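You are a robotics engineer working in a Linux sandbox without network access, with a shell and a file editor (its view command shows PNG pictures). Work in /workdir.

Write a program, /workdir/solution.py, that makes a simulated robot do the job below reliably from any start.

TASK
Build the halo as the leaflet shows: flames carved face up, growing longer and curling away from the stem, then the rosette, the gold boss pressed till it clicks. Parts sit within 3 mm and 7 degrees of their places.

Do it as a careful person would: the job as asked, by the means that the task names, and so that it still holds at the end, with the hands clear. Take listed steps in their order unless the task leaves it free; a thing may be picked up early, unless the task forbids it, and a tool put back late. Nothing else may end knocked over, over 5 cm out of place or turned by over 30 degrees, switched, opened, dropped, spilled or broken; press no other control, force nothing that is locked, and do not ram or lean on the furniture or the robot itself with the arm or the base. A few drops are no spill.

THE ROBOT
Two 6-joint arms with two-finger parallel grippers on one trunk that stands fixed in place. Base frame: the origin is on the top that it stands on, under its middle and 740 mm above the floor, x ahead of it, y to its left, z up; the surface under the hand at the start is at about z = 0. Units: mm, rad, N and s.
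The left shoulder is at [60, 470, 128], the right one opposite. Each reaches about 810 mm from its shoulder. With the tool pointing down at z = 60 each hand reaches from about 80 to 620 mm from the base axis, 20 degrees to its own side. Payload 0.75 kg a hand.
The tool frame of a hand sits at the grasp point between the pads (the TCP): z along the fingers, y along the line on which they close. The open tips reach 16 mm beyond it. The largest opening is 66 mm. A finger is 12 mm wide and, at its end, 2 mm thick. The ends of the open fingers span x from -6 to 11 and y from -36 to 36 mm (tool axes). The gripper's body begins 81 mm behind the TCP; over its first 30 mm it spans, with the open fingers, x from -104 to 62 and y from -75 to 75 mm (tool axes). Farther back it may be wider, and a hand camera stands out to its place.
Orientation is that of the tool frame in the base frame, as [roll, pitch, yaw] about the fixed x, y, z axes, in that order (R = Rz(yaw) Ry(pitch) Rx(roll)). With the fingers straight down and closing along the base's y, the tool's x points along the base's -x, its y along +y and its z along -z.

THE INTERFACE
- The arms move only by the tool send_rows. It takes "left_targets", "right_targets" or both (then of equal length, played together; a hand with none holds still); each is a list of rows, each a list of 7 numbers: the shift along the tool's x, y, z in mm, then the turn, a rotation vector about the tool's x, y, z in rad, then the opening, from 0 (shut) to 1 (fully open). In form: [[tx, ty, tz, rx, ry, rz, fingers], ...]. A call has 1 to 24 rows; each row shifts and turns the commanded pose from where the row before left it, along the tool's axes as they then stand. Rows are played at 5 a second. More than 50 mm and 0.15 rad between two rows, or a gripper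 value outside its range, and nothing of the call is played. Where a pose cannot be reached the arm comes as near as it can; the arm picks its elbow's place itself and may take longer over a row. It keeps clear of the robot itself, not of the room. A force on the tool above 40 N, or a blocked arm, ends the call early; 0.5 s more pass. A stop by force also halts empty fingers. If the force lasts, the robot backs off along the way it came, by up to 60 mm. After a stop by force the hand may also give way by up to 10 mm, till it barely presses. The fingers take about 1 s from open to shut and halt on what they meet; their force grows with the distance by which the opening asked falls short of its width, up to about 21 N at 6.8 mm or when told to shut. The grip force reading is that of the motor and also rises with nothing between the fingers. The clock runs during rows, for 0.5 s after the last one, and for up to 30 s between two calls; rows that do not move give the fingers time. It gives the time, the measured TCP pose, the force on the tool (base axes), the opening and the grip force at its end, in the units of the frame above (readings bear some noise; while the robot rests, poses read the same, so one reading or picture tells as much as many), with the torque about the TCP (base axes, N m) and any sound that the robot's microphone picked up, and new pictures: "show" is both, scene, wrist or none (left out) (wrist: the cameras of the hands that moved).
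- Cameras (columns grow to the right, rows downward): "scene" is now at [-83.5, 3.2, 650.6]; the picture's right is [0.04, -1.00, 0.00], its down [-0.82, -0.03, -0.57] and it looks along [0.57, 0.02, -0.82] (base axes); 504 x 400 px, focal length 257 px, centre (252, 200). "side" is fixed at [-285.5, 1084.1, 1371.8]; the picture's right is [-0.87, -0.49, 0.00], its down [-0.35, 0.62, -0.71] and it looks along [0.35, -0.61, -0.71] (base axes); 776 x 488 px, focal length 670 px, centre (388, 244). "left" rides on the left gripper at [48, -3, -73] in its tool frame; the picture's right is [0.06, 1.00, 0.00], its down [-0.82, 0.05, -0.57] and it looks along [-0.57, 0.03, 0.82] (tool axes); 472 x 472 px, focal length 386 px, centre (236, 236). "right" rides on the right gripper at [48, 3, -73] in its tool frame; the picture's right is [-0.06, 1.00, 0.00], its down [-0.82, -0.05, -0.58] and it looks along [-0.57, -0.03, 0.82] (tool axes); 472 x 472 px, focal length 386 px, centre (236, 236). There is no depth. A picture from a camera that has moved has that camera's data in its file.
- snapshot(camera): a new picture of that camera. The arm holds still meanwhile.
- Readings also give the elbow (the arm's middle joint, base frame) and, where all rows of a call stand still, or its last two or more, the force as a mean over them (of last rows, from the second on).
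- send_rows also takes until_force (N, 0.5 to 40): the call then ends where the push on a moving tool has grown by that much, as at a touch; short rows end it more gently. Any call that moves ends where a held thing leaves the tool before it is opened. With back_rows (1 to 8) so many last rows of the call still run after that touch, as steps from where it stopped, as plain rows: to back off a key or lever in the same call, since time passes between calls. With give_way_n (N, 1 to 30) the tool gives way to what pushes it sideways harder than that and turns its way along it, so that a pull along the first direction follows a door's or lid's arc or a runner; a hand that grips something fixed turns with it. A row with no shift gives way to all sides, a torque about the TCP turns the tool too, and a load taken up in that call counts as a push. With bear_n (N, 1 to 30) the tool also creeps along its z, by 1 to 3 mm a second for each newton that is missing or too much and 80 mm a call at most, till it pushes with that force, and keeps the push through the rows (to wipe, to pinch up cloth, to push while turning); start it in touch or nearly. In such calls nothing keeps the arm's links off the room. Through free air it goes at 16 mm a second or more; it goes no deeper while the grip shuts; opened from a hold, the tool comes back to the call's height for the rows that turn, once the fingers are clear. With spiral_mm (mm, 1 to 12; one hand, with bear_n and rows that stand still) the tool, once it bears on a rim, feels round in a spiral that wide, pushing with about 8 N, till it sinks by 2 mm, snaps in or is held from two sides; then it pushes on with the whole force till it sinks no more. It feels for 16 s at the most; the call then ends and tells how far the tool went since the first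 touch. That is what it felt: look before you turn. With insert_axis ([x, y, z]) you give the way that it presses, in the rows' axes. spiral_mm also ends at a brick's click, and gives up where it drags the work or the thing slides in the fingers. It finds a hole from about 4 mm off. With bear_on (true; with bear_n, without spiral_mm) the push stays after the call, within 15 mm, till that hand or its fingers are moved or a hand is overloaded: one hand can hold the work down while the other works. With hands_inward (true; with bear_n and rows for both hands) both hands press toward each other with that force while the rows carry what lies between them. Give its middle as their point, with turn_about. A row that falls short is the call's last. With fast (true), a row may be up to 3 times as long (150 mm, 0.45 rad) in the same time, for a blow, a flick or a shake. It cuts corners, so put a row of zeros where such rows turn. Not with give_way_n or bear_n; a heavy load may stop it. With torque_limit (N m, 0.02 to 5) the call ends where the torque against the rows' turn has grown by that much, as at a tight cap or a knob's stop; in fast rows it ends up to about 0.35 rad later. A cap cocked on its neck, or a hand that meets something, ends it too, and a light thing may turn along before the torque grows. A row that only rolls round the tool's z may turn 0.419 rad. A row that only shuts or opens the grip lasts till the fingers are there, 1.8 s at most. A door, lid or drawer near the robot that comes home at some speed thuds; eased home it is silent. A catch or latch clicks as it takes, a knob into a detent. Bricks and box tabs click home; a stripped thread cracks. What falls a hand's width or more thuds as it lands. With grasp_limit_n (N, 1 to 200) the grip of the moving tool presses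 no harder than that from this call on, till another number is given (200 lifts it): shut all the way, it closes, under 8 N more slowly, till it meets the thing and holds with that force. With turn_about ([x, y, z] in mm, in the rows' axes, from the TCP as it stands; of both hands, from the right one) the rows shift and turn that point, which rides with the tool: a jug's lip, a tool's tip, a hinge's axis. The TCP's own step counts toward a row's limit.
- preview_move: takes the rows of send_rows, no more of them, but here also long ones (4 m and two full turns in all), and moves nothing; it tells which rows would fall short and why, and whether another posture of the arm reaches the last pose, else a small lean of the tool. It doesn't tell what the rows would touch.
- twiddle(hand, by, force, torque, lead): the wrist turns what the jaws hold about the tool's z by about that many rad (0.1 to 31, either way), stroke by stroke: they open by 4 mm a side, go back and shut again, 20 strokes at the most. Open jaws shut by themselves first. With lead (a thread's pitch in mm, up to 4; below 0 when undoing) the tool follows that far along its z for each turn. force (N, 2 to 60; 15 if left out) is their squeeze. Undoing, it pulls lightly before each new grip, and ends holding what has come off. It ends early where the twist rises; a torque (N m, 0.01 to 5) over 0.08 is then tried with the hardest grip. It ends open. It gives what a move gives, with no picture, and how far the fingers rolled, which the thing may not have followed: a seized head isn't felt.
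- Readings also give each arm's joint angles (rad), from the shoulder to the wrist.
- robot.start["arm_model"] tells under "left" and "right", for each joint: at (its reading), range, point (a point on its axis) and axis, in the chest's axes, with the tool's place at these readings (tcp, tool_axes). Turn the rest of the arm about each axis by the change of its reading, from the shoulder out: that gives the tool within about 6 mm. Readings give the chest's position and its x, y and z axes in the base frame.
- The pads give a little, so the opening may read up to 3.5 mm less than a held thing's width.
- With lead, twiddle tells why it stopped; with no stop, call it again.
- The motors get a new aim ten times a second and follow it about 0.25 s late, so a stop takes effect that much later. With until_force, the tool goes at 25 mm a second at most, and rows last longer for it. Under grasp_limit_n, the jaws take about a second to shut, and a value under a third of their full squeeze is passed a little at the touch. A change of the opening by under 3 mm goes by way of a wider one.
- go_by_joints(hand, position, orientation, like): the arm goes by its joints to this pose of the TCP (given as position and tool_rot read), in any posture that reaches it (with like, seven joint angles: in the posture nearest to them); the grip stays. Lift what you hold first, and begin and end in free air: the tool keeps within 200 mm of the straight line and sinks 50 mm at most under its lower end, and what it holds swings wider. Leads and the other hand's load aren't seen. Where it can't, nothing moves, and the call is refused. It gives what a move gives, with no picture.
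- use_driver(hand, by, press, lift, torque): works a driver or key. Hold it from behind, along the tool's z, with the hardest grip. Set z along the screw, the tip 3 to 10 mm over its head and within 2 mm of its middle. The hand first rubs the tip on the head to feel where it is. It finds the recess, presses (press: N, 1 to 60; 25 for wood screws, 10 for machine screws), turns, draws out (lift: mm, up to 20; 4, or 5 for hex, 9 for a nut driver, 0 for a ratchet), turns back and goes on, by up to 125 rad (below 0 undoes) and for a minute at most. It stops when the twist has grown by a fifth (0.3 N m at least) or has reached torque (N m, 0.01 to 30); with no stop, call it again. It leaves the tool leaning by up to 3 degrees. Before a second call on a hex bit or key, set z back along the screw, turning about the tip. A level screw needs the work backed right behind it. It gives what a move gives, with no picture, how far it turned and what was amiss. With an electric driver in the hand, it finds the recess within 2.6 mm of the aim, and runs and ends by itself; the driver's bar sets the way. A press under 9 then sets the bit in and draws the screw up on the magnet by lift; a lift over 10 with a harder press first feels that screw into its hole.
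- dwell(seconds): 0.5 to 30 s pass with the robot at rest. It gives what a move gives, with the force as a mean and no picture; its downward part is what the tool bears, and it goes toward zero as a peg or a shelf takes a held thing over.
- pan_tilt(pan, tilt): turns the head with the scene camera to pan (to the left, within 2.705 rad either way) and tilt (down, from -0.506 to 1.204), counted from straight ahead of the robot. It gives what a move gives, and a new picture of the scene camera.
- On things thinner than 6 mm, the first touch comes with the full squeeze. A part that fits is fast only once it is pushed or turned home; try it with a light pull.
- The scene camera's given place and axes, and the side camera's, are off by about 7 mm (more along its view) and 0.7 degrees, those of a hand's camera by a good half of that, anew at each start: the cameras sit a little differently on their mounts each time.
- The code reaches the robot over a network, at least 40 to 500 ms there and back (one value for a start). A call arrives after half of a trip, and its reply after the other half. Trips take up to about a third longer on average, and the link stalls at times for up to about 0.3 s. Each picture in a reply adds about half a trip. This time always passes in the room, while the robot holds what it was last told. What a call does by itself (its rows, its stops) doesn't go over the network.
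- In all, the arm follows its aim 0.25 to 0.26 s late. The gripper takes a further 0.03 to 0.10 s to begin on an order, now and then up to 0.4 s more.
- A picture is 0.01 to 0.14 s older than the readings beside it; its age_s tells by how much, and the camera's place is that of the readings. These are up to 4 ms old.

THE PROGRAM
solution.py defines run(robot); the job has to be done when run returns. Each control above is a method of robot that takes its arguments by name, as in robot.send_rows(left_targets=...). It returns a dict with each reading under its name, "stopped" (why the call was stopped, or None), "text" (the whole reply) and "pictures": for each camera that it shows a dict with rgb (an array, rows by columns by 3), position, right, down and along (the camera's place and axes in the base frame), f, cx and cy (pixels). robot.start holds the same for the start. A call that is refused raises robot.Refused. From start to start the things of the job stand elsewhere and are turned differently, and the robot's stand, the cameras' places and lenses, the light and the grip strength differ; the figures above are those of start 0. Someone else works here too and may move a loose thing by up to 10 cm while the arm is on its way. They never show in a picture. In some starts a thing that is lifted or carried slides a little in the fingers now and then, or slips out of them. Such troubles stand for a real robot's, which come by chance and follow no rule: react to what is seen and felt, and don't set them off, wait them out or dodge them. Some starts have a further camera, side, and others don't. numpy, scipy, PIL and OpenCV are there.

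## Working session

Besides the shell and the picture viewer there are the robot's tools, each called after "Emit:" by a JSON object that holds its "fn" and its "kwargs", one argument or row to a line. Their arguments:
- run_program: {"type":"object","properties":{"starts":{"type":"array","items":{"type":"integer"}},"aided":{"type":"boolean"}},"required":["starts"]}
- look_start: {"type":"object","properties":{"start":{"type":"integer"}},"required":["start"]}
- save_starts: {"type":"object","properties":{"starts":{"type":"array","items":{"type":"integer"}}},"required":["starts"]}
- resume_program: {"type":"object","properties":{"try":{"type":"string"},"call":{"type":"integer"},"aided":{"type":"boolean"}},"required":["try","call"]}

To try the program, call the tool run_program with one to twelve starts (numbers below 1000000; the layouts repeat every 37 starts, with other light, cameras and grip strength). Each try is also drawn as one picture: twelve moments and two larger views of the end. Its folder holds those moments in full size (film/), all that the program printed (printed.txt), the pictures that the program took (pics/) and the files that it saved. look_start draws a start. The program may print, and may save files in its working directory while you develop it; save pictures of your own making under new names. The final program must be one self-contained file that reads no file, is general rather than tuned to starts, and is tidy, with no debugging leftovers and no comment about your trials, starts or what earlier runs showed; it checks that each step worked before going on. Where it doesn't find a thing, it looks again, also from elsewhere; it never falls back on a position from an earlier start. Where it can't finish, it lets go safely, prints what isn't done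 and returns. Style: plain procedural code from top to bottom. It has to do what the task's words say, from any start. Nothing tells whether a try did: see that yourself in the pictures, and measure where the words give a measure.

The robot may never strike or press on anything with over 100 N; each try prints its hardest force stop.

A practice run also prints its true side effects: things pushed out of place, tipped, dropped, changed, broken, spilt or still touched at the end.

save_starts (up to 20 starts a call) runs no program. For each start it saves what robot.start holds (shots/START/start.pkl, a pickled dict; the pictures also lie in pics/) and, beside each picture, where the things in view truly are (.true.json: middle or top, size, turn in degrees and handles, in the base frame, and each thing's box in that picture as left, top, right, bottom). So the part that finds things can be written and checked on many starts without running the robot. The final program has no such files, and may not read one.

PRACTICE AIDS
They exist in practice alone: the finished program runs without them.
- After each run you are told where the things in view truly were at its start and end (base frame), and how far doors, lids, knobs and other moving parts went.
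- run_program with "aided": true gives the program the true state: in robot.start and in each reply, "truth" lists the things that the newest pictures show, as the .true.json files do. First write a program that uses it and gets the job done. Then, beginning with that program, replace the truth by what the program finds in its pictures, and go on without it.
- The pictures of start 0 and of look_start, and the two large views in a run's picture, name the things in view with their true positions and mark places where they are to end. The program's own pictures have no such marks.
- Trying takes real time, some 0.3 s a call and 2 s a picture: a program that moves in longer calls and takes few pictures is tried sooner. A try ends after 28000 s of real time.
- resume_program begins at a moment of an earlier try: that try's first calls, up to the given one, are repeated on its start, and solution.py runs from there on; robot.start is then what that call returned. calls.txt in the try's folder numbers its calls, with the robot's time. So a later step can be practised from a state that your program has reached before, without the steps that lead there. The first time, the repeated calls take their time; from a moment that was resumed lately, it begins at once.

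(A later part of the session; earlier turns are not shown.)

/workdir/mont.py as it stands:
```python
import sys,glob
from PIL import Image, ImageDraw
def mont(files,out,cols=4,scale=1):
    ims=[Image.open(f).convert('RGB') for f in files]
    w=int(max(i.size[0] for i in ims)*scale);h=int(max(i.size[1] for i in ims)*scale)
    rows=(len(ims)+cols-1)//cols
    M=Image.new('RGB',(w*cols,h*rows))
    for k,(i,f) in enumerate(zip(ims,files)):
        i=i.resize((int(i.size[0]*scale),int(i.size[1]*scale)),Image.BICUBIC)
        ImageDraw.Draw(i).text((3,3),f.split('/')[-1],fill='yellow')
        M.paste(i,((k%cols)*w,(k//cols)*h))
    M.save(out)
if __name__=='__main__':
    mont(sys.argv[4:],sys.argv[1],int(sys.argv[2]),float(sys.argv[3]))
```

View /workdir/v/m.png

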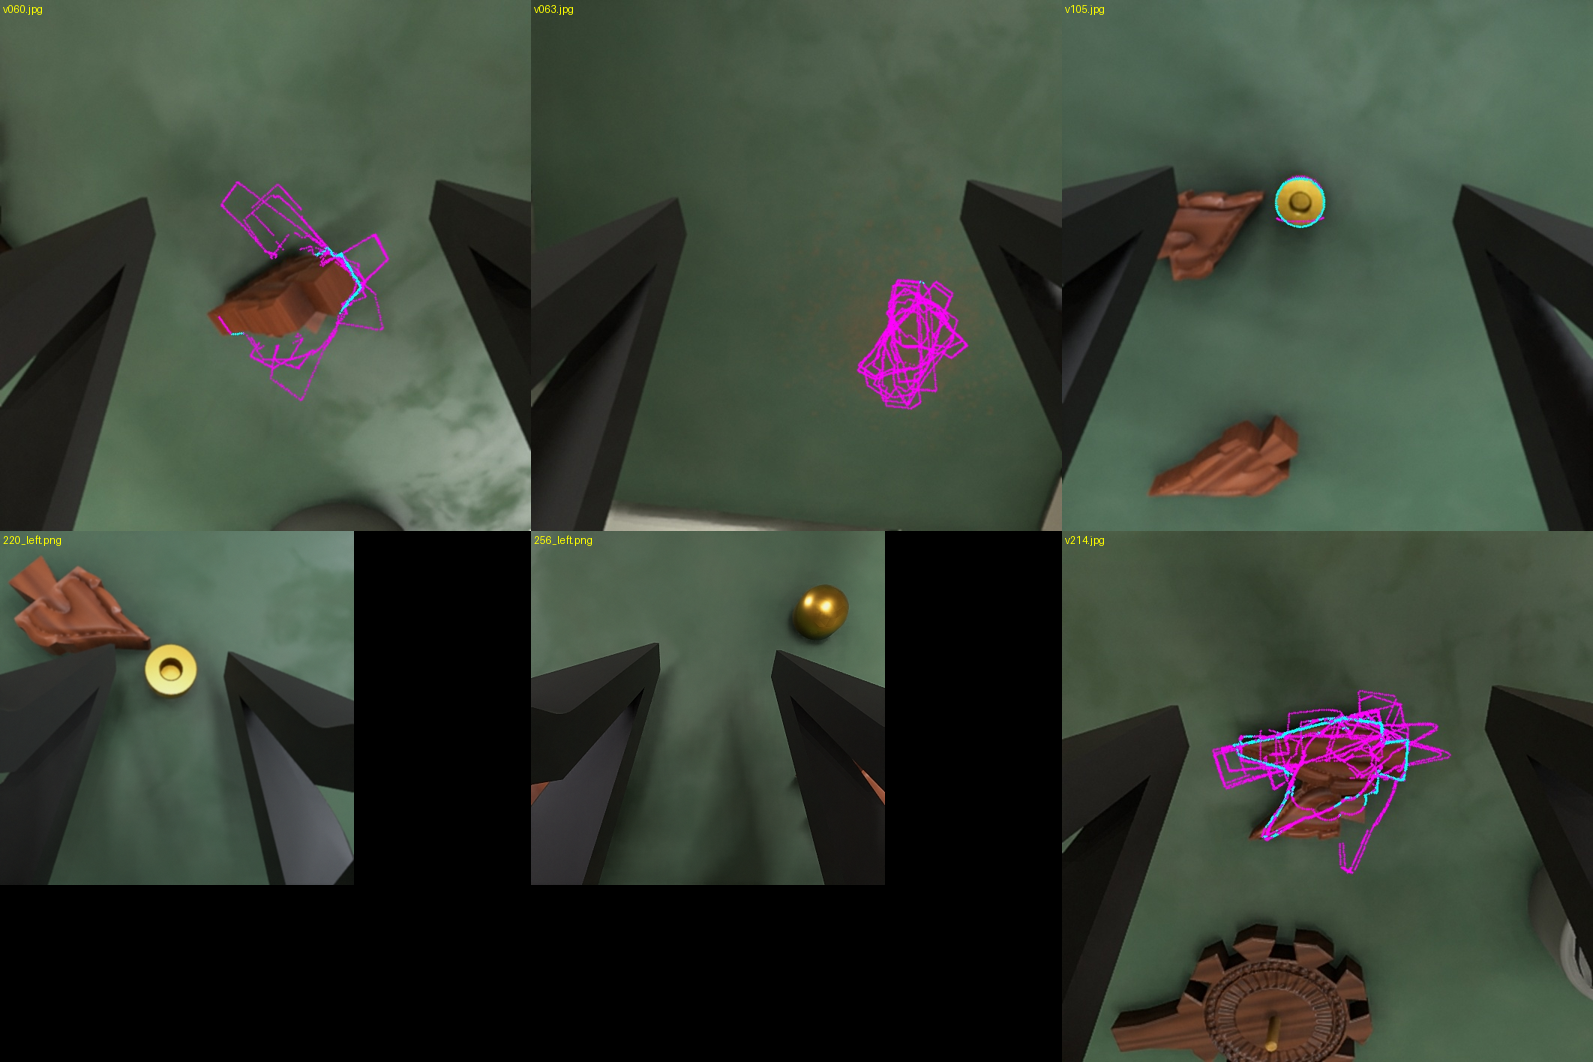

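```bash
cd /workdir; r=runs/035_start23; python3 mont.py v/m.png 3 0.8 $r/v083.jpg $r/v090.jpg $r/v105.jpg $r/v119.jpg $r/v126.jpg $r/v142.jpg; cat p/c_see.py
```

```text
# ---------------------------------------------------------------- pictures

def tones(colours):
    """How red and how yellow colours are, whatever their brightness."""
    red, green, blue = np.moveaxis(colours, -1, 0)
    return (red - green) / (red + green + 12), (green - blue) / (green + blue + 12)


def warmth(view, colours):
    """How far colours are from the table's towards those of the part sought; any part's, if none is."""
    red, yellow = [tone - table for tone, table in zip(tones(colours), view['table'])]
    yellow = yellow + (colours[..., :2].min(-1) - 150).clip(0, 60) / 400    # strong light washes the yellow out
    if view['sought'] == ROSETTE:
        return 1.25 * yellow - np.maximum(red - 0.27, 0)
    if view['sought'] == BOSS:
        return yellow - 0.6 * np.maximum(red, 0)
    return np.maximum(red, yellow) - view['stain']


def tuned(view, name, stain=0):
    """The same view, with the colours of this part standing out, even from ground that is stained so much."""
    view = dict(view, sought=name and PART[name]['real'], stain=stain)
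    return dict(view, warmth=warmth(view, view['smooth']))


def view_of(picture, pose):
    image = picture['rgb'].astype(np.float32)
    smooth = cv2.GaussianBlur(image, (0, 0), 0.9)
    red, yellow = tones(smooth)
    greenest = red < min(np.percentile(red, 20), np.percentile(red, 2) + 0.04)
    view = dict(image=image, smooth=smooth, pose=pose, lens=(picture['f'], picture['cx'] - 0.5, picture['cy'] - 0.5),
                table=(np.median(red[greenest]), np.median(yellow[greenest])), hidden=np.zeros(red.shape, np.uint8))
    return tuned(view, None)


def hand_view(hand):
    """The picture that the hand's camera has of this moment, with what the fingers hide."""
    if hand not in ROOM['reply'].get('pictures', {}):
        send(hand, [], look=True)
    view = view_of(ROOM['reply']['pictures'][hand], tool(hand) @ mount(hand))
    inner = opening(hand) / 2
    fingers = [[np.array([[8.5 + 0.19 * s, side * inner, 16 - s], [8.5 + 0.19 * s, side * outer, 16 - s],
                          [-1.5 - 0.37 * s, side * outer, 16 - s], [-1.5 - 0.37 * s, side * inner, 16 - s]])
                for s, outer in ((0, inner + 2), (70, inner + 41))] for side in (1, -1)]
    view.update(hand=hand, q=ARM[hand]['q'], hidden=cover(view, dict(solids=fingers), tool(hand), 15))
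    return view


def project(lens, points):
    return points[..., :2] / np.maximum(points[..., 2:], 5) * lens[0] + lens[1:]


def pixel_of(view, points):
    return project(view['lens'], apply(inv(view['pose']), points))


def on_table(view, pixel, height=7):
    ray = view['pose'][:3, :3] @ np.r_[(np.asarray(pixel) - view['lens'][1:]) / view['lens'][0], 1]
    return view['pose'][:3, 3] + ray * (height - view['pose'][2, 3]) / min(ray[2], -0.01)


def paint(shape, lens, model, seen):
    """The silhouette of a model whose pose in the camera's frame is seen."""
    mask = np.zeros(shape, np.uint8)
    for solid in model['solids']:
        low, top = [np.round(project(lens, apply(seen, ring)).clip(-9000, 9000) * 16).astype(np.int32)
                    for ring in solid]
        cv2.fillPoly(mask, [low], 1, shift=4)
        cv2.fillPoly(mask, [top], 1, shift=4)
        for side in np.stack([low, np.roll(low, -1, 0), np.roll(top, -1, 0), top], 1):
            cv2.fillConvexPoly(mask, side, 1, shift=4)
    return mask


def cover(view, model, pose, grown=11):
    """The pixels that a model at a pose takes up, with a margin."""
    mask = paint(view['warmth'].shape, view['lens'], model, inv(view['pose']) @ pose)
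    return cv2.dilate(mask, np.ones((grown, grown)))


def sample(mask, pixels, outside):
    columns, rows = np.round(pixels).astype(int).T
    inside = (columns >= 0) & (rows >= 0) & (columns < mask.shape[1]) & (rows < mask.shape[0])
    return np.where(inside, mask[rows.clip(0, mask.shape[0] - 1), columns.clip(0, mask.shape[1] - 1)], outside)


def contour(view, model, seen, hidden):
    """The model's points that lie on its visible outline, with their pixels and outward normals."""
    f, cx, cy = view['lens']
    points = apply(seen, model['points'])
    pixels = project(view['lens'], points)
    along = project(view['lens'], points + 0.1 * model['ways'] @ seen[:3, :3].T) - pixels
    length = norm(along, axis=1)
    normals = np.c_[along[:, 1], -along[:, 0]] / (length[:, None] + 1e-12)
    mask = paint(np.multiply(hidden.shape, 2), (2 * f, 2 * cx + 0.5, 2 * cy + 0.5), model, seen)
    ahead, behind = [sample(mask, 2 * (pixels + side * normals) + 0.5, 1) for side in (1, -1)]
    normals[ahead > behind] *= -1
    keep = ((ahead != behind) & (sample(mask, 2 * (pixels + 3 * normals) + 0.5, 1) == 0)
            & (sample(mask, 2 * (pixels - 2.5 * normals) + 0.5, 0) == 1) & (length * points[:, 2] > 0.03 * f)
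            & (points[:, 2] > 5) & (sample(hidden, pixels, 1) == 0)
            & (pixels > 4).all(1) & (pixels < np.array(hidden.shape[::-1]) - 5).all(1))
    return model['points'][keep], pixels[keep], normals[keep]


def find_edges(view, pixels, normals, reach):
    """For each pixel, how far along its normal the part gives way to the table, and how sure that is."""
    steps = np.arange(-reach - 3, reach + 3.01, 0.5)
    lines = pixels[:, None] + steps[None, :, None] * normals[:, None]
    across = np.c_[-normals[:, 1], normals[:, 0]][:, None]
    profile = np.mean([cv2.remap(view['image'], (lines + k * across).astype(np.float32), None, cv2.INTER_LINEAR,
                                 borderMode=cv2.BORDER_REPLICATE) for k in (-1, 0, 1)], 0)
    n = len(steps) - 12
    inner, outer = [sum(profile[:, k:k + n] for k in ks) / 3 for ks in ((0, 1, 2), (10, 11, 12))]
    warm_in, warm_out = warmth(view, inner), warmth(view, outer)
    score = (norm(profile[:, 7:n + 7] - profile[:, 5:n + 5], axis=2) * np.exp(-0.8 * (steps[6:n + 6] / reach) ** 2)
             * (warm_in > 0.14) * (warm_in - warm_out > 0.09) * np.interp(warm_out, (0.08, 0.16, 0.25), (1, 0.2, 0)))
    rows, best = np.arange(len(pixels)), score.argmax(1)
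    inner, outer = inner[rows, best], outer[rows, best]
    blend = np.einsum('nkc,nc->nk', profile[rows[:, None], best[:, None] + np.arange(13)], outer - inner)
    rise = np.diff(blend, axis=1).clip(0)[:, 2:10] ** 2
    middle = rise @ (np.arange(8) - 3.5) / 2 / (rise.sum(1) + 1e-9)
    glare = 0.34 * (outer - inner).sum(1) / ((outer + inner).sum(1) + 1e-6) - 0.05
    return steps[best + 6] + middle + glare, (score[rows, best] > 0) * (norm(outer - inner, axis=1) / 30).clip(0, 1)


def fit(view, model, pose, spread, reaches, hidden=0, start=None, about=(0, 0, 0)):
    """Fits a model's outline to the picture. spread tells how far it may be from the pose, about a point of its own.

    Gives its pose, the information on it, and the number and the share of outline points that agree.
    """
    expected, prior = inv(view['pose']) @ pose, np.diag(1 / np.array(spread, float) ** 2)
    there, back = frame(about), inv(frame(about))
    seen = expected if start is None else inv(view['pose']) @ start
    for reach in reaches:
        points, pixels, normals = contour(view, model, seen, view['hidden'] | hidden)
        if len(points) < 12:
            return dict(pose=pose, count=0, share=0)
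        offsets, sure = find_edges(view, pixels, normals, reach)
        edges = pixels + offsets[:, None] * normals
        for k in range(4):
            p = apply(seen, points)
            misses = ((edges - project(view['lens'], p)) * normals).sum(1)
            slope = np.c_[normals, -(normals * p[:, :2]).sum(1) / p[:, 2]] * view['lens'][0] / p[:, 2:] @ seen[:3, :3]
            slope = np.c_[slope, np.cross(points - about, slope)]
            weights = 4 * sure / (1 + (misses / (max(reach / 4, 0.4) / (1 + k / 2) + 0.15)) ** 2) ** 2
            information = slope.T @ (slope * weights[:, None])
            pull = slope.T @ (weights * misses) - prior @ twist(back @ inv(expected) @ seen @ there)
            change = np.linalg.solve(information + prior, pull)
            seen = seen @ there @ frame(change[:3], turn(change[3:])) @ back
    agree = (sure > 0) & (abs(misses) < max(1, 0.45 * view['lens'][0] / p[:, 2].mean()))
    dbg_fit(view, edges - misses[:, None] * normals, agree) #dbg
    return dict(pose=view['pose'] @ seen, seen=seen, information=information, count=agree.sum(), share=agree.mean())


def good(found, share=0.65):
    return found['count'] >= 20 and found['share'] >= share


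def slide(view, model, pose, reach, angles, scales=(1,), hidden=0):
    """Slides a model's silhouette over the picture, by up to reach pixels, and gives the pose that suits best."""
    signs = ((view['warmth'] - 0.15) / 0.05).clip(-1, 1).astype(np.float32)
    signs[cv2.dilate(view['hidden'] | hidden, np.ones((9, 9))) > 0] = 0
    signs = cv2.copyMakeBorder(signs, reach, reach, reach, reach, cv2.BORDER_CONSTANT, value=0)
    seen, centre, band, trials = inv(view['pose']) @ pose, model['centre'], np.ones((15, 15)), []
    for angle in angles:
        for scale in scales:
            trial = frame(apply(seen, centre) * (scale - 1)) @ seen @ frame(centre) @ rz(angle) @ frame(-centre)
            mask = paint(view['warmth'].shape, view['lens'], model, trial)
            pattern = (mask - cv2.erode(mask, band)).astype(np.float32) - (cv2.dilate(mask, band) - mask)
            _, score, _, place = cv2.minMaxLoc(cv2.matchTemplate(signs, pattern, cv2.TM_CCORR))
            moved = (np.array(place) - reach) / view['lens'][0] * apply(trial, centre)[2]
            trials.append((score / (abs(pattern).sum() + 1), view['pose'] @ shift(*moved, 0) @ trial))
    return max(trials, key=lambda trial: trial[0])[1]


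def relief(view, name, pose):
    """How strongly the top of a flat part is shaded, per mm: a carved face much more so than a plain back."""
    part = PART[name]
    top = max(part['solids'][0], key=lambda ring: ring[0, 2])
    scale = view['lens'][0] / apply(inv(view['pose']) @ pose, part['centre'])[2]
    inside = cover(view, dict(solids=[(top, top)]), pose, 1) > view['hidden']
    inside = cv2.distanceTransform(inside.astype(np.uint8), cv2.DIST_L2, 3) > 2 * scale + 1
    shade = cv2.GaussianBlur(np.log(view['image'].sum(2) + 40), (0, 0), 0.6 * scale)
    return scale * np.median(np.hypot(*np.gradient(shade))[inside]) if inside.sum() > 50 else 0.02


def hollow(view, pose):
    """Whether the middle of the boss's top has shadows much darker than the ring around it, as its hole has."""
    hole, inner, outer = [cover(view, dict(solids=[(circle(radius, 16.4),) * 2]), pose, 1)
                          for radius in (5.2, 6.8, 9.6)]
    if not (hole.any() and (outer > inner).any()):
        return False
    brightness = view['image'].sum(2)
    return np.percentile(brightness[hole > 0], 8) < 0.52 * np.percentile(brightness[outer > inner], 30)


def faces(view, name, pose):
    """Whether a part that fits the picture at this pose has the top that it should have, lying as it does."""
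    lies = PART[name]['lies']
    if lies not in ('face up', 'face down') or name == DISC:
        return True
    dbg_note('   faces', name, hollow(view, pose) if PART[name]['real'] == BOSS else round(relief(view, name, pose), 3)) #dbg
    if PART[name]['real'] == BOSS:
        return hollow(view, pose) == (lies == 'face down')
    return relief(view, name, pose) > 0.018 if lies == 'face up' else relief(view, name, pose) < 0.025


def blobs(view, threshold, known=0):
    """The patches of wood or gold: mask, place on the table, area in square mm, and whether each is seen whole."""
    mask = cv2.morphologyEx((view['warmth'] > threshold).astype(np.uint8), cv2.MORPH_CLOSE, np.ones((3, 3)))
    count, labels, stats, centres = cv2.connectedComponentsWithStats((mask > known).astype(np.uint8))
    cut = view['hidden'] > 0
    cut[[0, -1]] = cut[:, [0, -1]] = True
    found = []
    for k in np.flatnonzero(stats[1:, 4] >= 12) + 1:
        place, right, below = [on_table(view, centres[k] + step) for step in ((0, 0), (1, 0), (0, 1))]
        area = stats[k, 4] * norm(np.cross(right - place, below - place))
        if (180 < area < 24000 and 0 < place[0] < np.interp(place[1], *ROOM['foot']) + 10
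                and ROOM['right wall'] < place[1] < 520 and off_shoulders(place) > 95):
            patch = labels == k
            if view['sought'] == BOSS:      # highlights leave gaps in the gold
                hull = cv2.convexHull(np.argwhere(patch)[:, ::-1].astype(np.int32))
                patch = cv2.fillConvexPoly(patch.astype(np.uint8), hull, 1) > 0
                area *= patch.sum() / stats[k, 4]
            found.append(dict(mask=patch, box=stats[k, :4], place=place, area=area, whole=cut[patch].mean() < 0.004))
    return found


def over(view, blob, name):
    """The place of a part's centre, if a blob shows that part."""
    return on_table(view, pixel_of(view, blob['place']), PART[name]['centre'][2])


def likeness(view, blob, names):
    """For each of these parts, how well its silhouette can overlap a blob, and at what pose; the best first."""
    f, cx, cy = view['lens']
    x, y, width, height = blob['box']
    side = int(1.5 * max(width, height)) + 2
    left, top, zoom = x + (width - side) / 2, y + (height - side) / 2, 96 / side
    target = cv2.warpAffine(blob['mask'].astype(np.float32), np.array([[zoom, 0, -left * zoom], [0, zoom, -top * zoom]]),
                            (96, 96)) > 0.5
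    lens, results = (f * zoom, (cx - left) * zoom, (cy - top) * zoom), []
    for name in names:
        part, place, trials = PART[name], over(view, blob, name), []
        if 0.75 < blob['area'] / part['area'] < 2.4:
            for angle in np.arange(0, 2 * np.pi / part['turns'] - 0.01, np.pi / 24):
                pose = frame(place) @ rz(angle) @ frame(-part['centre'])
                mask = paint(target.shape, lens, part, inv(view['pose']) @ pose) > 0
                trials.append(((mask & target).sum() / (mask | target).sum(), name, pose))
            results.append(max(trials, key=lambda trial: trial[0]))
    return sorted(results, key=lambda result: -result[0])


def overlap_of(view, name, pose, blob, known=0):
    mask = cover(view, PART[name], pose, 1) > known
    return (mask & blob['mask']).sum() / (mask | blob['mask']).sum()


def identify(view, blob, names):
    """Which of these parts a blob in a hand camera's picture shows, with its pose; or None."""
    results = []
    for _, name, pose in likeness(view, blob, names)[:4]:
        found = fit(view, PART[name], pose, (6, 6, 4, 0.02, 0.02, 0.2), (6, 4, 3, 2, 2))
        overlap = overlap_of(view, name, found['pose'], blob)
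        dbg_note('   like', name, round(overlap, 2), round(found['share'], 2), found['count'], found['pose'][:3, 3]) #dbg
        if (overlap + found['share'] > 1.62 and good(found, 0.7)
                and abs(found['pose'][2, 3]) < 0.05 * view['pose'][2, 3] and faces(view, name, found['pose'])):
            results.append((2 * overlap + found['share'], name, found['pose']))
    return max(results, key=lambda result: result[0])[1:] if results else None


def make_out(view, names, known):
    """Which of these forms of a part touches or leans on the known parts, with its pose; or None."""
    results = []
    for blob in blobs(view, 0.17, known):
        beside = any(distance([blob['place'][:2]], other) < 40 for other in ROOM['at'])
        for name in names:
            part = PART[name]
            if blob['whole'] and 0.35 < blob['area'] / part['area'] < 2.4:
                angles = np.arange(0, 2 * np.pi / part['turns'] - 0.01, np.pi / 24)
                for sector in np.array_split(angles, 4):
                    rough = slide(view, part, frame(over(view, blob, name) - part['centre']), 35, sector, hidden=known)
                    leaning = 0.15 if part['lies'].startswith('face') else 0.03
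                    found = fit(view, part, rough, (8, 8, 50 * leaning, leaning, leaning, 0.15), (10, 8, 5, 3, 2, 2),
                                known, about=part['centre'] * (leaning < 0.1))
                    overlap = overlap_of(view, name, found['pose'], blob, known)
                    dbg_note('   make out', name, round(overlap, 2), round(found['share'], 2), found['count'], show6(twist(found['pose']))) #dbg
                    if (overlap > 0.78 and good(found, 0.75) and -8 < found['pose'][2, 3] < (35 if beside else 8)
                            and faces(view, name, found['pose'])):
                        results.append((2 * overlap + found['share'], name, found['pose']))
    return max(results, key=lambda result: result[0])[1:] if results else None


def trace(view, name, around, reach, angles):
    """The pose of a flame that lies on top of other wood, found by the directions of its edges; or None."""
    part, step, half, height = PART[name], 0.7, 84, 29.6
    span = np.arange(-reach - half * step, reach + half * step, step)
    grid = np.stack(np.meshgrid(span, span, [height]), -1)[:, :, 0] + [*around[:2], 0]
    pixels = pixel_of(view, grid).astype(np.float32)
    image = cv2.remap(view['smooth'], pixels, None, cv2.INTER_LINEAR, borderMode=cv2.BORDER_REPLICATE)
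    shown = cv2.remap(1 - view['hidden'], pixels, None, cv2.INTER_NEAREST).astype(np.float32)
    down, right = np.gradient(np.log(image + 20), axis=(0, 1))
    edges = ((right + 1j * down) ** 2).sum(2)
    edges = cv2.GaussianBlur(np.dstack([edges.real, edges.imag]) / (abs(edges) + 0.0016)[..., None], (0, 0), 1)
    layers = (np.dstack([edges, warmth(view, image) < 0.12]) * shown[..., None]).astype(np.float32)
    top, centres = (part['points'][:, 2] > 13) & (abs(part['ways'][:, 2]) < 0.7), grid[half:-half, half:-half]
    known = [(heading(pose), on_table(view, pixel_of(view, apply(pose, [*PART[other]['centre'][:2], 14])), height))
             for other, pose in ROOM['at'].items() if other in FLAMES and other != part['real']]
    trials = []
    for angle in angles:
        pose = rz(angle) @ frame(-part['centre'])
        outline, corners = [np.round(apply(pose, points)[:, :2] / step).astype(np.int32) + half
                            for points in (part['points'][top], part['solids'][0][1])]
        inside = cv2.fillPoly(np.zeros((2 * half + 1,) * 2, np.float32), [corners], 1)
        pattern = np.dstack([0 * inside, 0 * inside, -1.5 * inside / inside.sum()])
        ways = (part['ways'][top] @ [1, 1j, 0] * np.exp(1j * angle)) ** 2
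        pattern[outline[:, 1], outline[:, 0], :2] = -np.c_[ways.real, ways.imag] / top.sum()
        score = cv2.matchTemplate(layers, pattern, cv2.TM_CCORR)
        for bearing, centre in known:
            if np.cos(angle - bearing) > 0.7:
                score[norm(centres - centre, axis=2) < 16] = 0
        _, best, _, (column, row) = cv2.minMaxLoc(score)
        trials.append((best, shift(*centres[row, column, :2], 23) @ pose))
    best, pose = max(trials, key=lambda trial: trial[0])
    dbg_note('   trace', name, round(best, 2), show6(twist(pose)), apply(pose, part['centre']), dbg_tell(name)) #dbg
    return pose if best > 0.42 and faces(view, name, pose) else None


def map_table(view):
    """Finds in the head camera's picture where the table is covered, and where it ends at walls and leaflets."""
    xs, ys = np.arange(0, 800, 3.), np.arange(-720, 600, 3.)
    grid = np.stack(np.meshgrid(xs, ys, [0.], indexing='ij'), -1)[:, :, 0]
    pixels = pixel_of(view, grid).astype(np.float32)
    red, yellow = tones(cv2.remap(view['smooth'], pixels, None, cv2.INTER_LINEAR))
    green = (yellow - red > 0.5 * (view['table'][1] - view['table'][0])).astype(np.uint8)
    _, labels, stats, _ = cv2.connectedComponentsWithStats(cv2.morphologyEx(green, cv2.MORPH_OPEN, np.ones((5, 5))))
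    table = labels == 1 + stats[1:, 4].argmax()
    far = cv2.morphologyEx((table * xs[:, None]).max(0)[None], cv2.MORPH_CLOSE, np.ones((1, 39)))[0]
    ROOM['right wall'] = np.percentile(ys[table[(xs > 200) & (xs < 640)].argmax(1)], 20)
    ROOM['back wall'] = np.percentile(far, 90)
    facing = ((abs(np.roll(far, 4) - np.roll(far, -4)) < 14) & (far > 380)).astype(np.uint8)
    facing = cv2.morphologyEx(facing[None], cv2.MORPH_OPEN, np.ones((1, 21)))[0]
    foot = cv2.erode(np.where(facing, far, ROOM['back wall'])[None], np.ones((1, 15)))[0]
    ROOM['foot'] = (ys, foot)
    ROOM['covered'] = grid[::2, ::2][~table[::2, ::2]]
```

View /workdir/v/m.png

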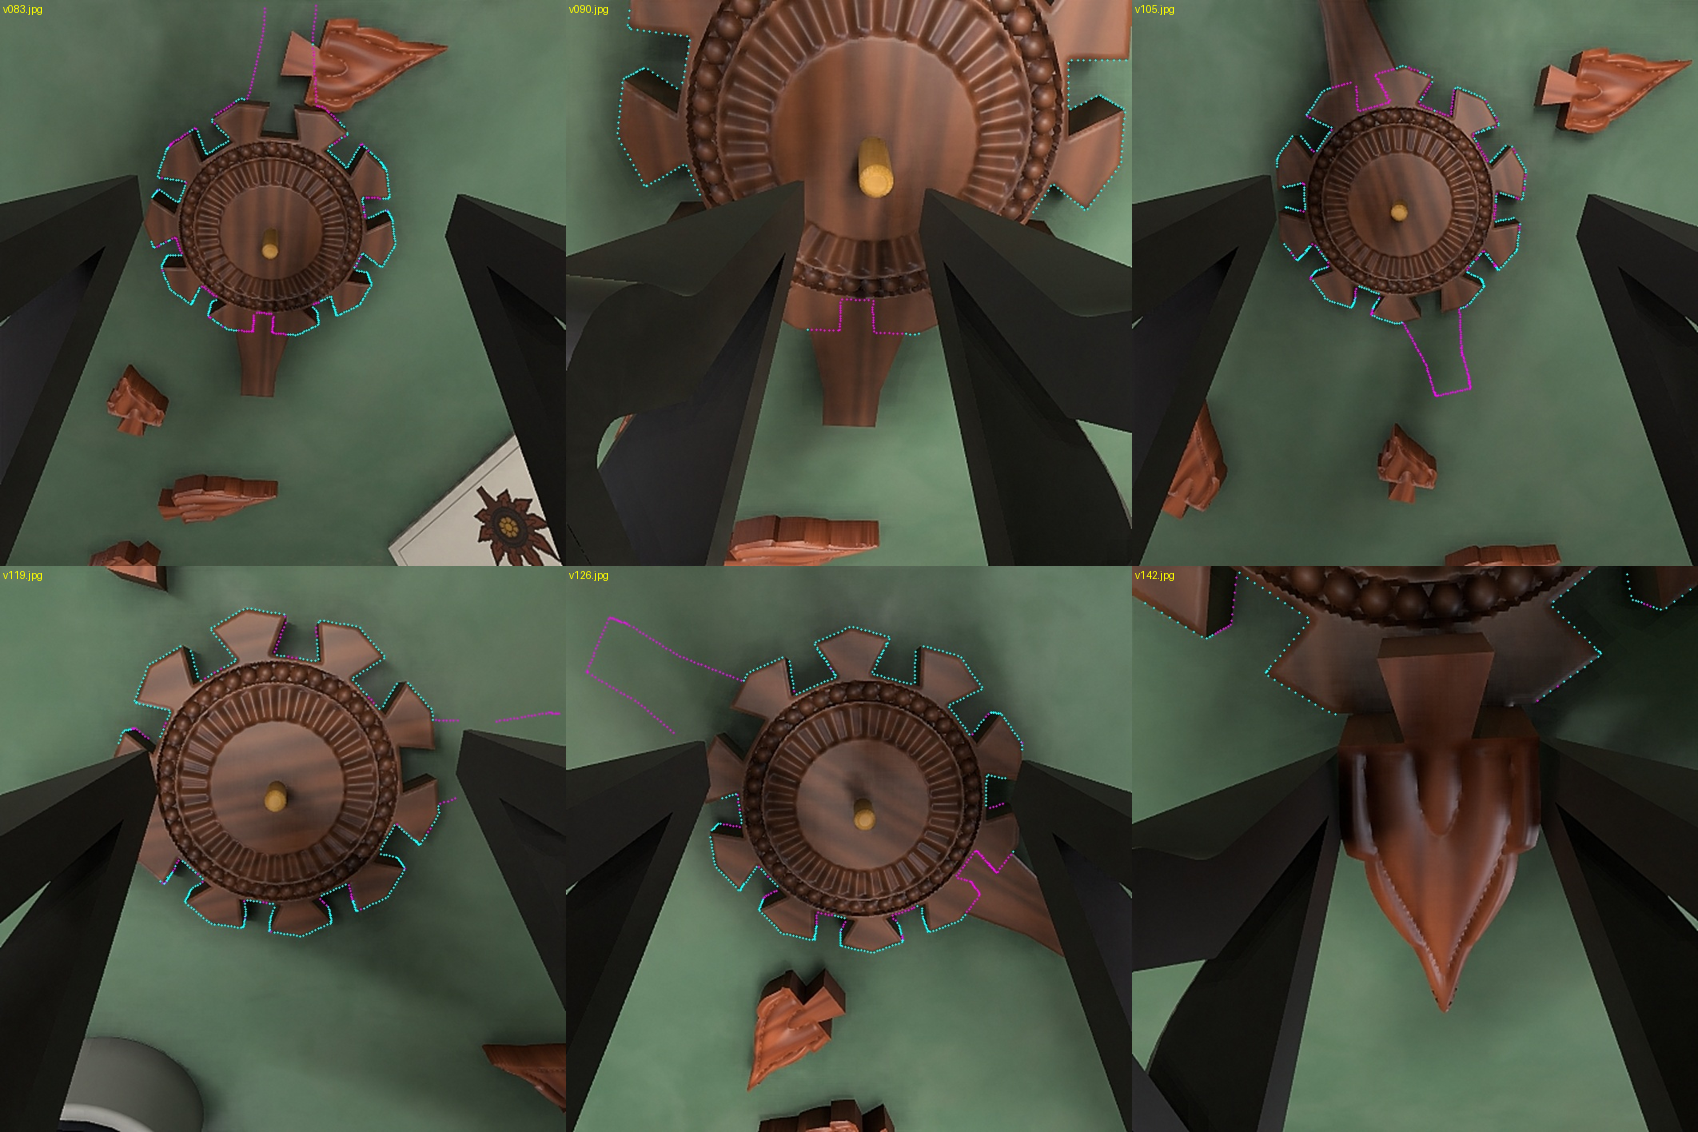

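```bash
cd /workdir; r=runs/035_start37; grep -n "^##" $r/log.txt | cut -c1-170 | sed -n 1,200p | tail -75
```

```text
57:## 22 drift [0.0 0.0 0.0 | 0.0 0.0 0.0]
150:## 35 site [200.0 0.0 0.0 | 0.0 0.0 15.0]
156:## 37 pick rosette right [1.3 3.2 18.5 | 0.0 0.0 67.5]
168:## 42 put rosette right [290.0 -190.0 0.0 | 0.0 0.0 50.6]
182:## 48 pick left tiny flame left [13.8 -1.2 18.5 | 0.0 0.0 0.0]
194:## 53 put left tiny flame left [287.0 197.4 0.0 | 0.0 0.0 -50.6]
208:## 59 pick disc right [1.8 3.0 36.0 | 0.0 0.0 60.0]
219:## 64 put disc right [200.0 0.0 0.0 | 0.0 0.0 15.0]
280:## 89 drift [0.0 0.0 0.0 | 0.0 0.0 0.0]
281:## 89 saved disc set
285:## 90 pick crown flame right [9.0 0.0 18.5 | 0.0 0.0 180.0]
297:## 95 put crown flame right [195.0 -254.4 0.0 | 0.0 0.0 101.7]
312:## 102 pick crown flame right [16.0 0.0 18.5 | 0.0 0.0 0.0]
325:## 108 insert crown flame right
376:## 123 seated crown flame 171 1.0 [0.6 -0.1 -1.2 | -1.1 0.4 0.0]
377:## 123 saved crown flame done
383:## 125 pick left long flame left [16.0 -1.2 18.5 | 0.0 0.0 0.0]
396:## 131 insert left long flame left
450:## 146 straighten [-3.4 2.6 -0.1 | 0.0 0.0 0.2]
456:## 149 seated left long flame 186 0.98 [0.1 0.0 -0.2 | 0.0 0.3 0.6]
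457:## 149 saved left long flame done
463:## 151 pick right long flame right [16.0 1.2 18.5 | 0.0 0.0 0.0]
476:## 157 insert right long flame right
532:## 172 insert right long flame right
575:## 185 straighten [-5.0 2.9 0.3 | 0.0 0.0 0.8]
581:## 188 seated right long flame 186 1.0 [0.2 -0.2 0.2 | -0.5 -0.2 -0.6]
582:## 188 saved right long flame done
588:## 190 pick left medium flame left [16.0 -1.2 18.5 | 0.0 0.0 0.0]
600:## 195 insert left medium flame left
603:## 196 put left medium flame left [141.2 86.0 0.0 | 0.0 0.0 78.4]
637:## 200 made out left medium flame [173.0 69.2 16.0 | 0.0 0.0 54.0] [185.1  79.7  23. ] ([187.0, 83.0, 14.0], 44.0, 'tilt', 41, [-18.0, 46.0])
639:## 200 pick left medium flame left [16.0 -1.2 18.5 | 0.0 0.0 0.0]
695:## 209 made out left medium flame [173.0 69.2 16.0 | 0.0 0.0 54.0] [185.1  79.7  23. ] ([187.0, 83.0, 14.0], 44.0, 'tilt', 41, [-18.0, 46.0])
697:## 209 nudge left medium flame left [ 0. 40.  0.]
739:## 217 made out left medium flame [172.2 76.8 16.0 | 0.0 0.0 45.0] [185.8  85.3  23. ] ([188.0, 88.0, 13.0], 40.0, 'tilt', 31, [-14.0, 40.0])
741:## 217 pick left medium flame left [16.0 -1.2 18.5 | 0.0 0.0 0.0]
779:## 223 made out left medium flame [172.2 76.8 16.0 | 0.0 0.0 45.0] [185.8  85.3  23. ] ([188.0, 88.0, 13.0], 40.0, 'tilt', 31, [-14.0, 40.0])
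781:## 223 nudge left medium flame left [ 0. 40.  0.]
823:## 231 made out left medium flame [172.2 77.5 16.0 | 0.0 0.0 45.0] [185.8  86.   23. ] ([189.0, 88.0, 13.0], 40.0, 'tilt', 30, [-14.0, 40.0])
825:## 231 pick left medium flame left [16.0 -1.2 18.5 | 0.0 0.0 0.0]
863:## 237 made out left medium flame [172.2 77.5 16.0 | 0.0 0.0 45.0] [185.8  86.   23. ] ([189.0, 88.0, 13.0], 40.0, 'tilt', 30, [-14.0, 40.0])
865:## 237 nudge left medium flame left [ 0. 40.  0.]
907:## 245 made out left medium flame [172.9 78.2 16.0 | 0.0 0.0 45.0] [186.5  86.7  23. ] ([189.0, 88.0, 13.0], 40.0, 'tilt', 30, [-14.0, 39.0])
909:## 245 pick left medium flame left [16.0 -1.2 18.5 | 0.0 0.0 0.0]
947:## 251 made out left medium flame [172.2 77.5 16.0 | 0.0 0.0 45.0] [185.8  86.   23. ] ([189.0, 88.0, 13.0], 40.0, 'tilt', 30, [-14.0, 39.0])
949:## 251 nudge left medium flame left [ 0. 40.  0.]
991:## 259 made out left medium flame [172.9 77.5 16.0 | 0.0 0.0 45.0] [186.5  86.   23. ] ([189.0, 88.0, 13.0], 40.0, 'tilt', 30, [-14.0, 39.0])
993:## 259 pick left medium flame left [16.0 -1.2 18.5 | 0.0 0.0 0.0]
1031:## 265 made out left medium flame [172.9 77.5 16.0 | 0.0 0.0 45.0] [186.5  86.   23. ] ([189.0, 88.0, 13.0], 40.0, 'tilt', 30, [-14.0, 39.0])
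1033:## 265 nudge left medium flame left [ 0. 40.  0.]
1075:## 273 made out left medium flame [172.9 77.5 16.0 | 0.0 0.0 45.0] [186.5  86.   23. ] ([189.0, 88.0, 13.0], 40.0, 'tilt', 30, [-14.0, 39.0])
1077:## 273 pick left medium flame left [16.0 -1.2 18.5 | 0.0 0.0 0.0]
1115:## 279 made out left medium flame [172.2 77.5 16.0 | 0.0 0.0 45.0] [185.8  86.   23. ] ([189.0, 88.0, 13.0], 40.0, 'tilt', 30, [-14.0, 39.0])
1117:## 279 nudge left medium flame left [ 0. 40.  0.]
1159:## 287 made out left medium flame [173.6 77.5 16.0 | 0.0 0.0 45.0] [187.2  86.   23. ] ([189.0, 88.0, 13.0], 41.0, 'tilt', 30, [-14.0, 39.0])
1161:## 287 pick left medium flame left [16.0 -1.2 18.5 | 0.0 0.0 0.0]
1168:## 290 TRUE crown flame [0.3 -1.0 0.0 | 0.0 0.0 1.0] tilt 0 [0.0, 16.0]
1169:## 290 TRUE left long flame [-0.7 -0.8 0.0 | 0.0 0.0 -1.0] tilt 0 [0.0, 16.0]
1170:## 290 TRUE right long flame [-0.6 0.1 0.0 | 0.0 0.0 -1.0] tilt 0 [0.0, 16.0]
1171:## 290 TRUE left medium flame [8.7 27.3 -14.0 | 0.0 0.0 -47.0] tilt 30 [-14.0, 39.0]
1172:## 290 TRUE right medium flame [-368.4 209.4 0.0 | 0.0 0.0 -14.0] tilt 0 [0.0, 16.0]
1173:## 290 TRUE left short flame [-349.8 29.6 0.0 | -0.0 -0.0 -103.0] tilt 0 [0.0, 16.0]
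1174:## 290 TRUE right short flame [-315.1 211.1 0.0 | -0.0 -0.0 -169.0] tilt 0 [0.0, 16.0]
1175:## 290 TRUE left tiny flame [-79.0 -216.6 0.0 | 0.0 0.0 149.0] tilt 0 [0.0, 16.0]
1176:## 290 TRUE right tiny flame [128.4 343.5 0.0 | 0.0 0.0 147.0] tilt 0 [0.0, 16.0]
1177:## 290 TRUE rosette [33.1 -207.3 -16.0 | 0.0 0.0 -10.0] tilt 0 [0.0, 13.0]
1178:## 290 TRUE boss [321.1 241.7 -29.0 | -0.0 -0.0 7.0] tilt 0 [0.0, 17.0]
1179:## 290 END real 1197 s cpu 249 s
```

```bash
cd /workdir; r=runs/035_start37; awk -v a=190 -v b=218 '/^[0-9]+ /{n=$1} n>=a&&n<=b' $r/log.txt | grep -v miss | grep -v "make out\|like " | cut -c1-190; ls $r/v19* $r/v20* $r/v21*; grep -n "" $r/calls.txt | sed -n 195,215p | cut -c1-150
```

```text
190 head
   head sees halo [3.0 0.0 0.7 | 0.0 0.0 0.0]
   head cal 8 [0.1 0.0 0.1 | 0.0 -0.0 0.0] 0.33 0.32 wall -573.0 732.0 [732, 732, 516, 516, 516, 516, 519, 519, 519, 522, 522, 732, 732, 732]
## 190 pick left medium flame left [16.0 -1.2 18.5 | 0.0 0.0 0.0]
191 l t676 [313.1 451.6 214.5] F [-0.4, 0.9, 1.1] op 44.1    
192 l t681 [145.9  96.6  33.1] F [0.4, -1.8, 3.8] op 57.2 P   
   sight left medium flame 240 1.0 [1.3 1.6 -0.2 | 0.6 -0.4 -0.6]
   faces left medium flame 0.089
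193 l t684 [145.4  97.6   2.8] F [0.4, -1.2, 4.3] op 57.2    
194 l t686 [145.2  98.    1.7] F [1.6, -3.5, 6.0] op 38.3    
195 l t688 [144.3 100.2  34.7] F [0.4, -0.2, -7.6] op 38.3 P   
   hold 180 1.0 [-0.2 0.4 0.1 | 0.7 0.1 -0.2] vs grasp [-0.3 0.7 0.7 | 1.0 -0.1 -0.2]
## 195 insert left medium flame left
196 l t691 [197.8  78.5  60.3] F [2.0, -6.7, 1.3] op 0.0 P  STOP stopped in row 9 (left hand): the held thing left the tool; the commanded pose is now the measured one 
## 196 put left medium flame left [141.2 86.0 0.0 | 0.0 0.0 78.4]
197 l t695 [318.4 449.4 214.6] F [-0.2, -0.2, -4.6] op 0.0    
198 head
   head sees halo [3.0 0.0 0.7 | 0.0 0.0 0.0]
199 l t697 [317.8 450.7 216.5] F [6.2, 0.0, 0.7] op 0.0    
200 l t702 [190.2 106.7  95.8] F [-2.8, 10.2, -2.0] op 65.4 P   
   trace left medium flame 0.46 [173.0 69.2 16.0 | 0.0 0.0 54.0] [185.1  79.7  23. ] ([187.0, 83.0, 14.0], 44.0, 'tilt', 41, [-18.0, 46.0])
   faces left medium flame 0.066
## 200 made out left medium flame [173.0 69.2 16.0 | 0.0 0.0 54.0] [185.1  79.7  23. ] ([187.0, 83.0, 14.0], 44.0, 'tilt', 41, [-18.0, 46.0])
   head cal 7 [0.2 -0.1 -0.0 | -0.0 -0.0 -0.0] 0.39 0.38 wall -573.0 732.0 [732, 732, 516, 516, 516, 516, 519, 519, 519, 522, 522, 732, 732, 732]
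## 200 pick left medium flame left [16.0 -1.2 18.5 | 0.0 0.0 0.0]
201 l t719 [180.9  78.8  47.5] F [0.6, 0.3, 4.1] op 56.5    
202 l t720 [180.9  78.9  47.3] F [-0.6, -0.5, 4.3] op 56.5 P   
   trace left medium flame 0.12 [168.1 57.0 16.0 | 0.0 0.0 56.3] [179.7  68.   23. ] ([187.0, 83.0, 14.0], 44.0, 'tilt', 41, [-18.0, 46.0])
203 l t724 [316.4 450.4 212.7] F [4.0, -0.7, -1.5] op 56.5    
204 head
   head sees halo [3.0 0.0 0.7 | 0.0 0.0 0.0]
205 r t726 [ 311.3 -450.4  213.9] F [-3.1, 0.0, -1.0] op 43.4    
206 r t730 [ 541.8 -334.5   93.8] F [-20.4, -6.2, -4.4] op 66.2 P   
207 r t738 [ 314.8 -450.7  212.9] F [9.2, 0.6, 3.2] op 66.2    
208 l t738 [316.1 451.2 214.2] F [2.4, 0.6, -3.3] op 56.5    
209 l t743 [189.  103.9  93.8] F [-3.3, 11.1, -1.6] op 65.5 P   
   trace left medium flame 0.44 [173.0 69.2 16.0 | 0.0 0.0 54.0] [185.1  79.7  23. ] ([187.0, 83.0, 14.0], 44.0, 'tilt', 41, [-18.0, 46.0])
   faces left medium flame 0.063
## 209 made out left medium flame [173.0 69.2 16.0 | 0.0 0.0 54.0] [185.1  79.7  23. ] ([187.0, 83.0, 14.0], 44.0, 'tilt', 41, [-18.0, 46.0])
   head cal 7 [0.2 -0.1 -0.0 | 0.0 -0.0 0.0] 0.38 0.38 wall -573.0 732.0 [732, 732, 516, 516, 516, 516, 519, 519, 519, 522, 522, 732, 732, 732]
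## 209 nudge left medium flame left [ 0. 40.  0.]
210 l t759 [185.   79.   45.1] F [0.3, -2.0, 4.3] op 0.0    
211 l t761 [185.4  78.4  29.8] F [-0.3, 3.0, 20.8] op 0.0    
212 l t765 [185.7 120.1  21. ] F [2.8, -11.2, -2.2] op 0.0    
213 l t767 [185.6 121.1  62.7] F [0.0, -0.6, -6.4] op 0.0    
214 l t771 [316.8 451.1 212.2] F [2.0, 1.2, -6.2] op 0.0    
215 head
   head sees halo [3.0 0.0 0.7 | 0.0 0.0 -0.0]
216 l t773 [316.7 451.  213.5] F [4.4, 0.8, -2.6] op 0.0    
217 l t778 [188.3 106.6  95.2] F [-3.3, 10.2, -1.5] op 66.1 P   
   trace left medium flame 0.52 [172.2 76.8 16.0 | 0.0 0.0 45.0] [185.8  85.3  23. ] ([188.0, 88.0, 13.0], 40.0, 'tilt', 31, [-14.0, 40.0])
   faces left medium flame 0.064
## 217 made out left medium flame [172.2 76.8 16.0 | 0.0 0.0 45.0] [185.8  85.3  23. ] ([188.0, 88.0, 13.0], 40.0, 'tilt', 31, [-14.0, 40.0])
   head cal 8 [0.4 -0.6 0.2 | -0.0 -0.0 0.0] 0.4 0.39 wall -573.0 732.0 [732, 732, 516, 516, 516, 516, 519, 519, 519, 522, 522, 732, 732, 732]
## 217 pick left medium flame left [16.0 -1.2 18.5 | 0.0 0.0 0.0]
218 l t796 [183.   84.5  47.5] F [1.1, -1.2, 5.1] op 57.0    
runs/035_start37/v192.jpg
runs/035_start37/v195.jpg
runs/035_start37/v200.jpg
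runs/035_start37/v206.jpg
runs/035_start37/v209.jpg
runs/035_start37/v217.jpg
195:195 688.2 s send_rows
196:196 690.6 s send_rows
197:197 694.7 s send_rows
198:198 695.8 s pan_tilt
199:199 696.9 s go_by_joints
200:200 701.9 s send_rows
201:201 718.9 s send_rows
202:202 720.1 s send_rows
203:203 724.2 s send_rows
204:204 725.2 s pan_tilt
205:205 726.4 s go_by_joints
206:206 730.2 s send_rows
207:207 737.5 s send_rows
208:208 738.3 s go_by_joints
209:209 742.8 s send_rows
210:210 759.0 s send_rows
211:211 761.4 s send_rows
212:212 764.8 s send_rows
213:213 767.2 s send_rows
214:214 770.9 s send_rows
215:215 772.0 s pan_tilt
```

```bash
cd /workdir; r=runs/035_start37; ls $r/pics | awk -F_ '$1>=170' | grep png | head -40 | tr '\n' ' '; cat ol.py | head -40
```

```text
172_left.png 173_left.png 174_left.png 175_left.png 176_left.png 178_left.png 179_left.png 180_left.png 181_left.png 182_left.png 183_left.png 187_left.png 189_scene.png 192_right.png 195_right.png 196_right.png 199_right.png 201_right.png 202_right.png 203_right.png 204_right.png 205_right.png 206_right.png 207_right.png 208_right.png 210_right.png 211_right.png 212_right.png 213_right.png 219_right.png 221_right.png 222_right.png 223_right.png 224_right.png 225_right.png 226_right.png 229_right.png 232_scene.png 234_left.png 237_left.png """offline helpers: load a run's picture as a view"""
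import json,pickle,glob,sys
import solution as S
from solution import *
from PIL import Image
S.DBG['draw']=False;S.DBG['file']=open('/tmp/ol.txt','w')
def pic(f):
    j=json.load(open(f[:-4]+'.json'));j['rgb']=np.array(Image.open(f).convert('RGB'));return j
def load(run,n=None):
    fs=sorted(glob.glob(run+'/state*.pkl'));f=fs[-1] if n is None else fs[n]
    a,r,c=pickle.load(open(f,'rb'));ARM.update(a);ROOM.update(r);return c
def hview(f,op=66):
    p=pic(f);hand='left' if 'left' in f.split('/')[-1] else 'right'
    ARM[hand]['q']=inverse(hand,camera_pose(p)@inv(ARM[hand]['mount']))
    ROOM['reply']={'pictures':{hand:p},hand+'_opening':op}
    return hand_view(hand)
```

```bash
cd /workdir; r=runs/035_start37; ls $r/pics | awk -F_ '$1>=237' | grep png | head -22 | tr '\n' ' '; f=$(ls $r/pics/*left.png | awk -F/ '{split($4,a,"_"); if (a[1]>=238) print}' | head -6); python3 mont.py v/m.png 3 1.15 $f
```

```text
237_left.png 238_left.png 240_scene.png 242_left.png 244_left.png 246_scene.png 248_right.png 251_left.png 258_scene.png 260_left.png 262_left.png 264_scene.png 266_left.png 272_scene.png 274_left.png 276_left.png 278_scene.png 280_left.png 286_scene.png 288_left.png 290_left.png 292_scene.png 
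```

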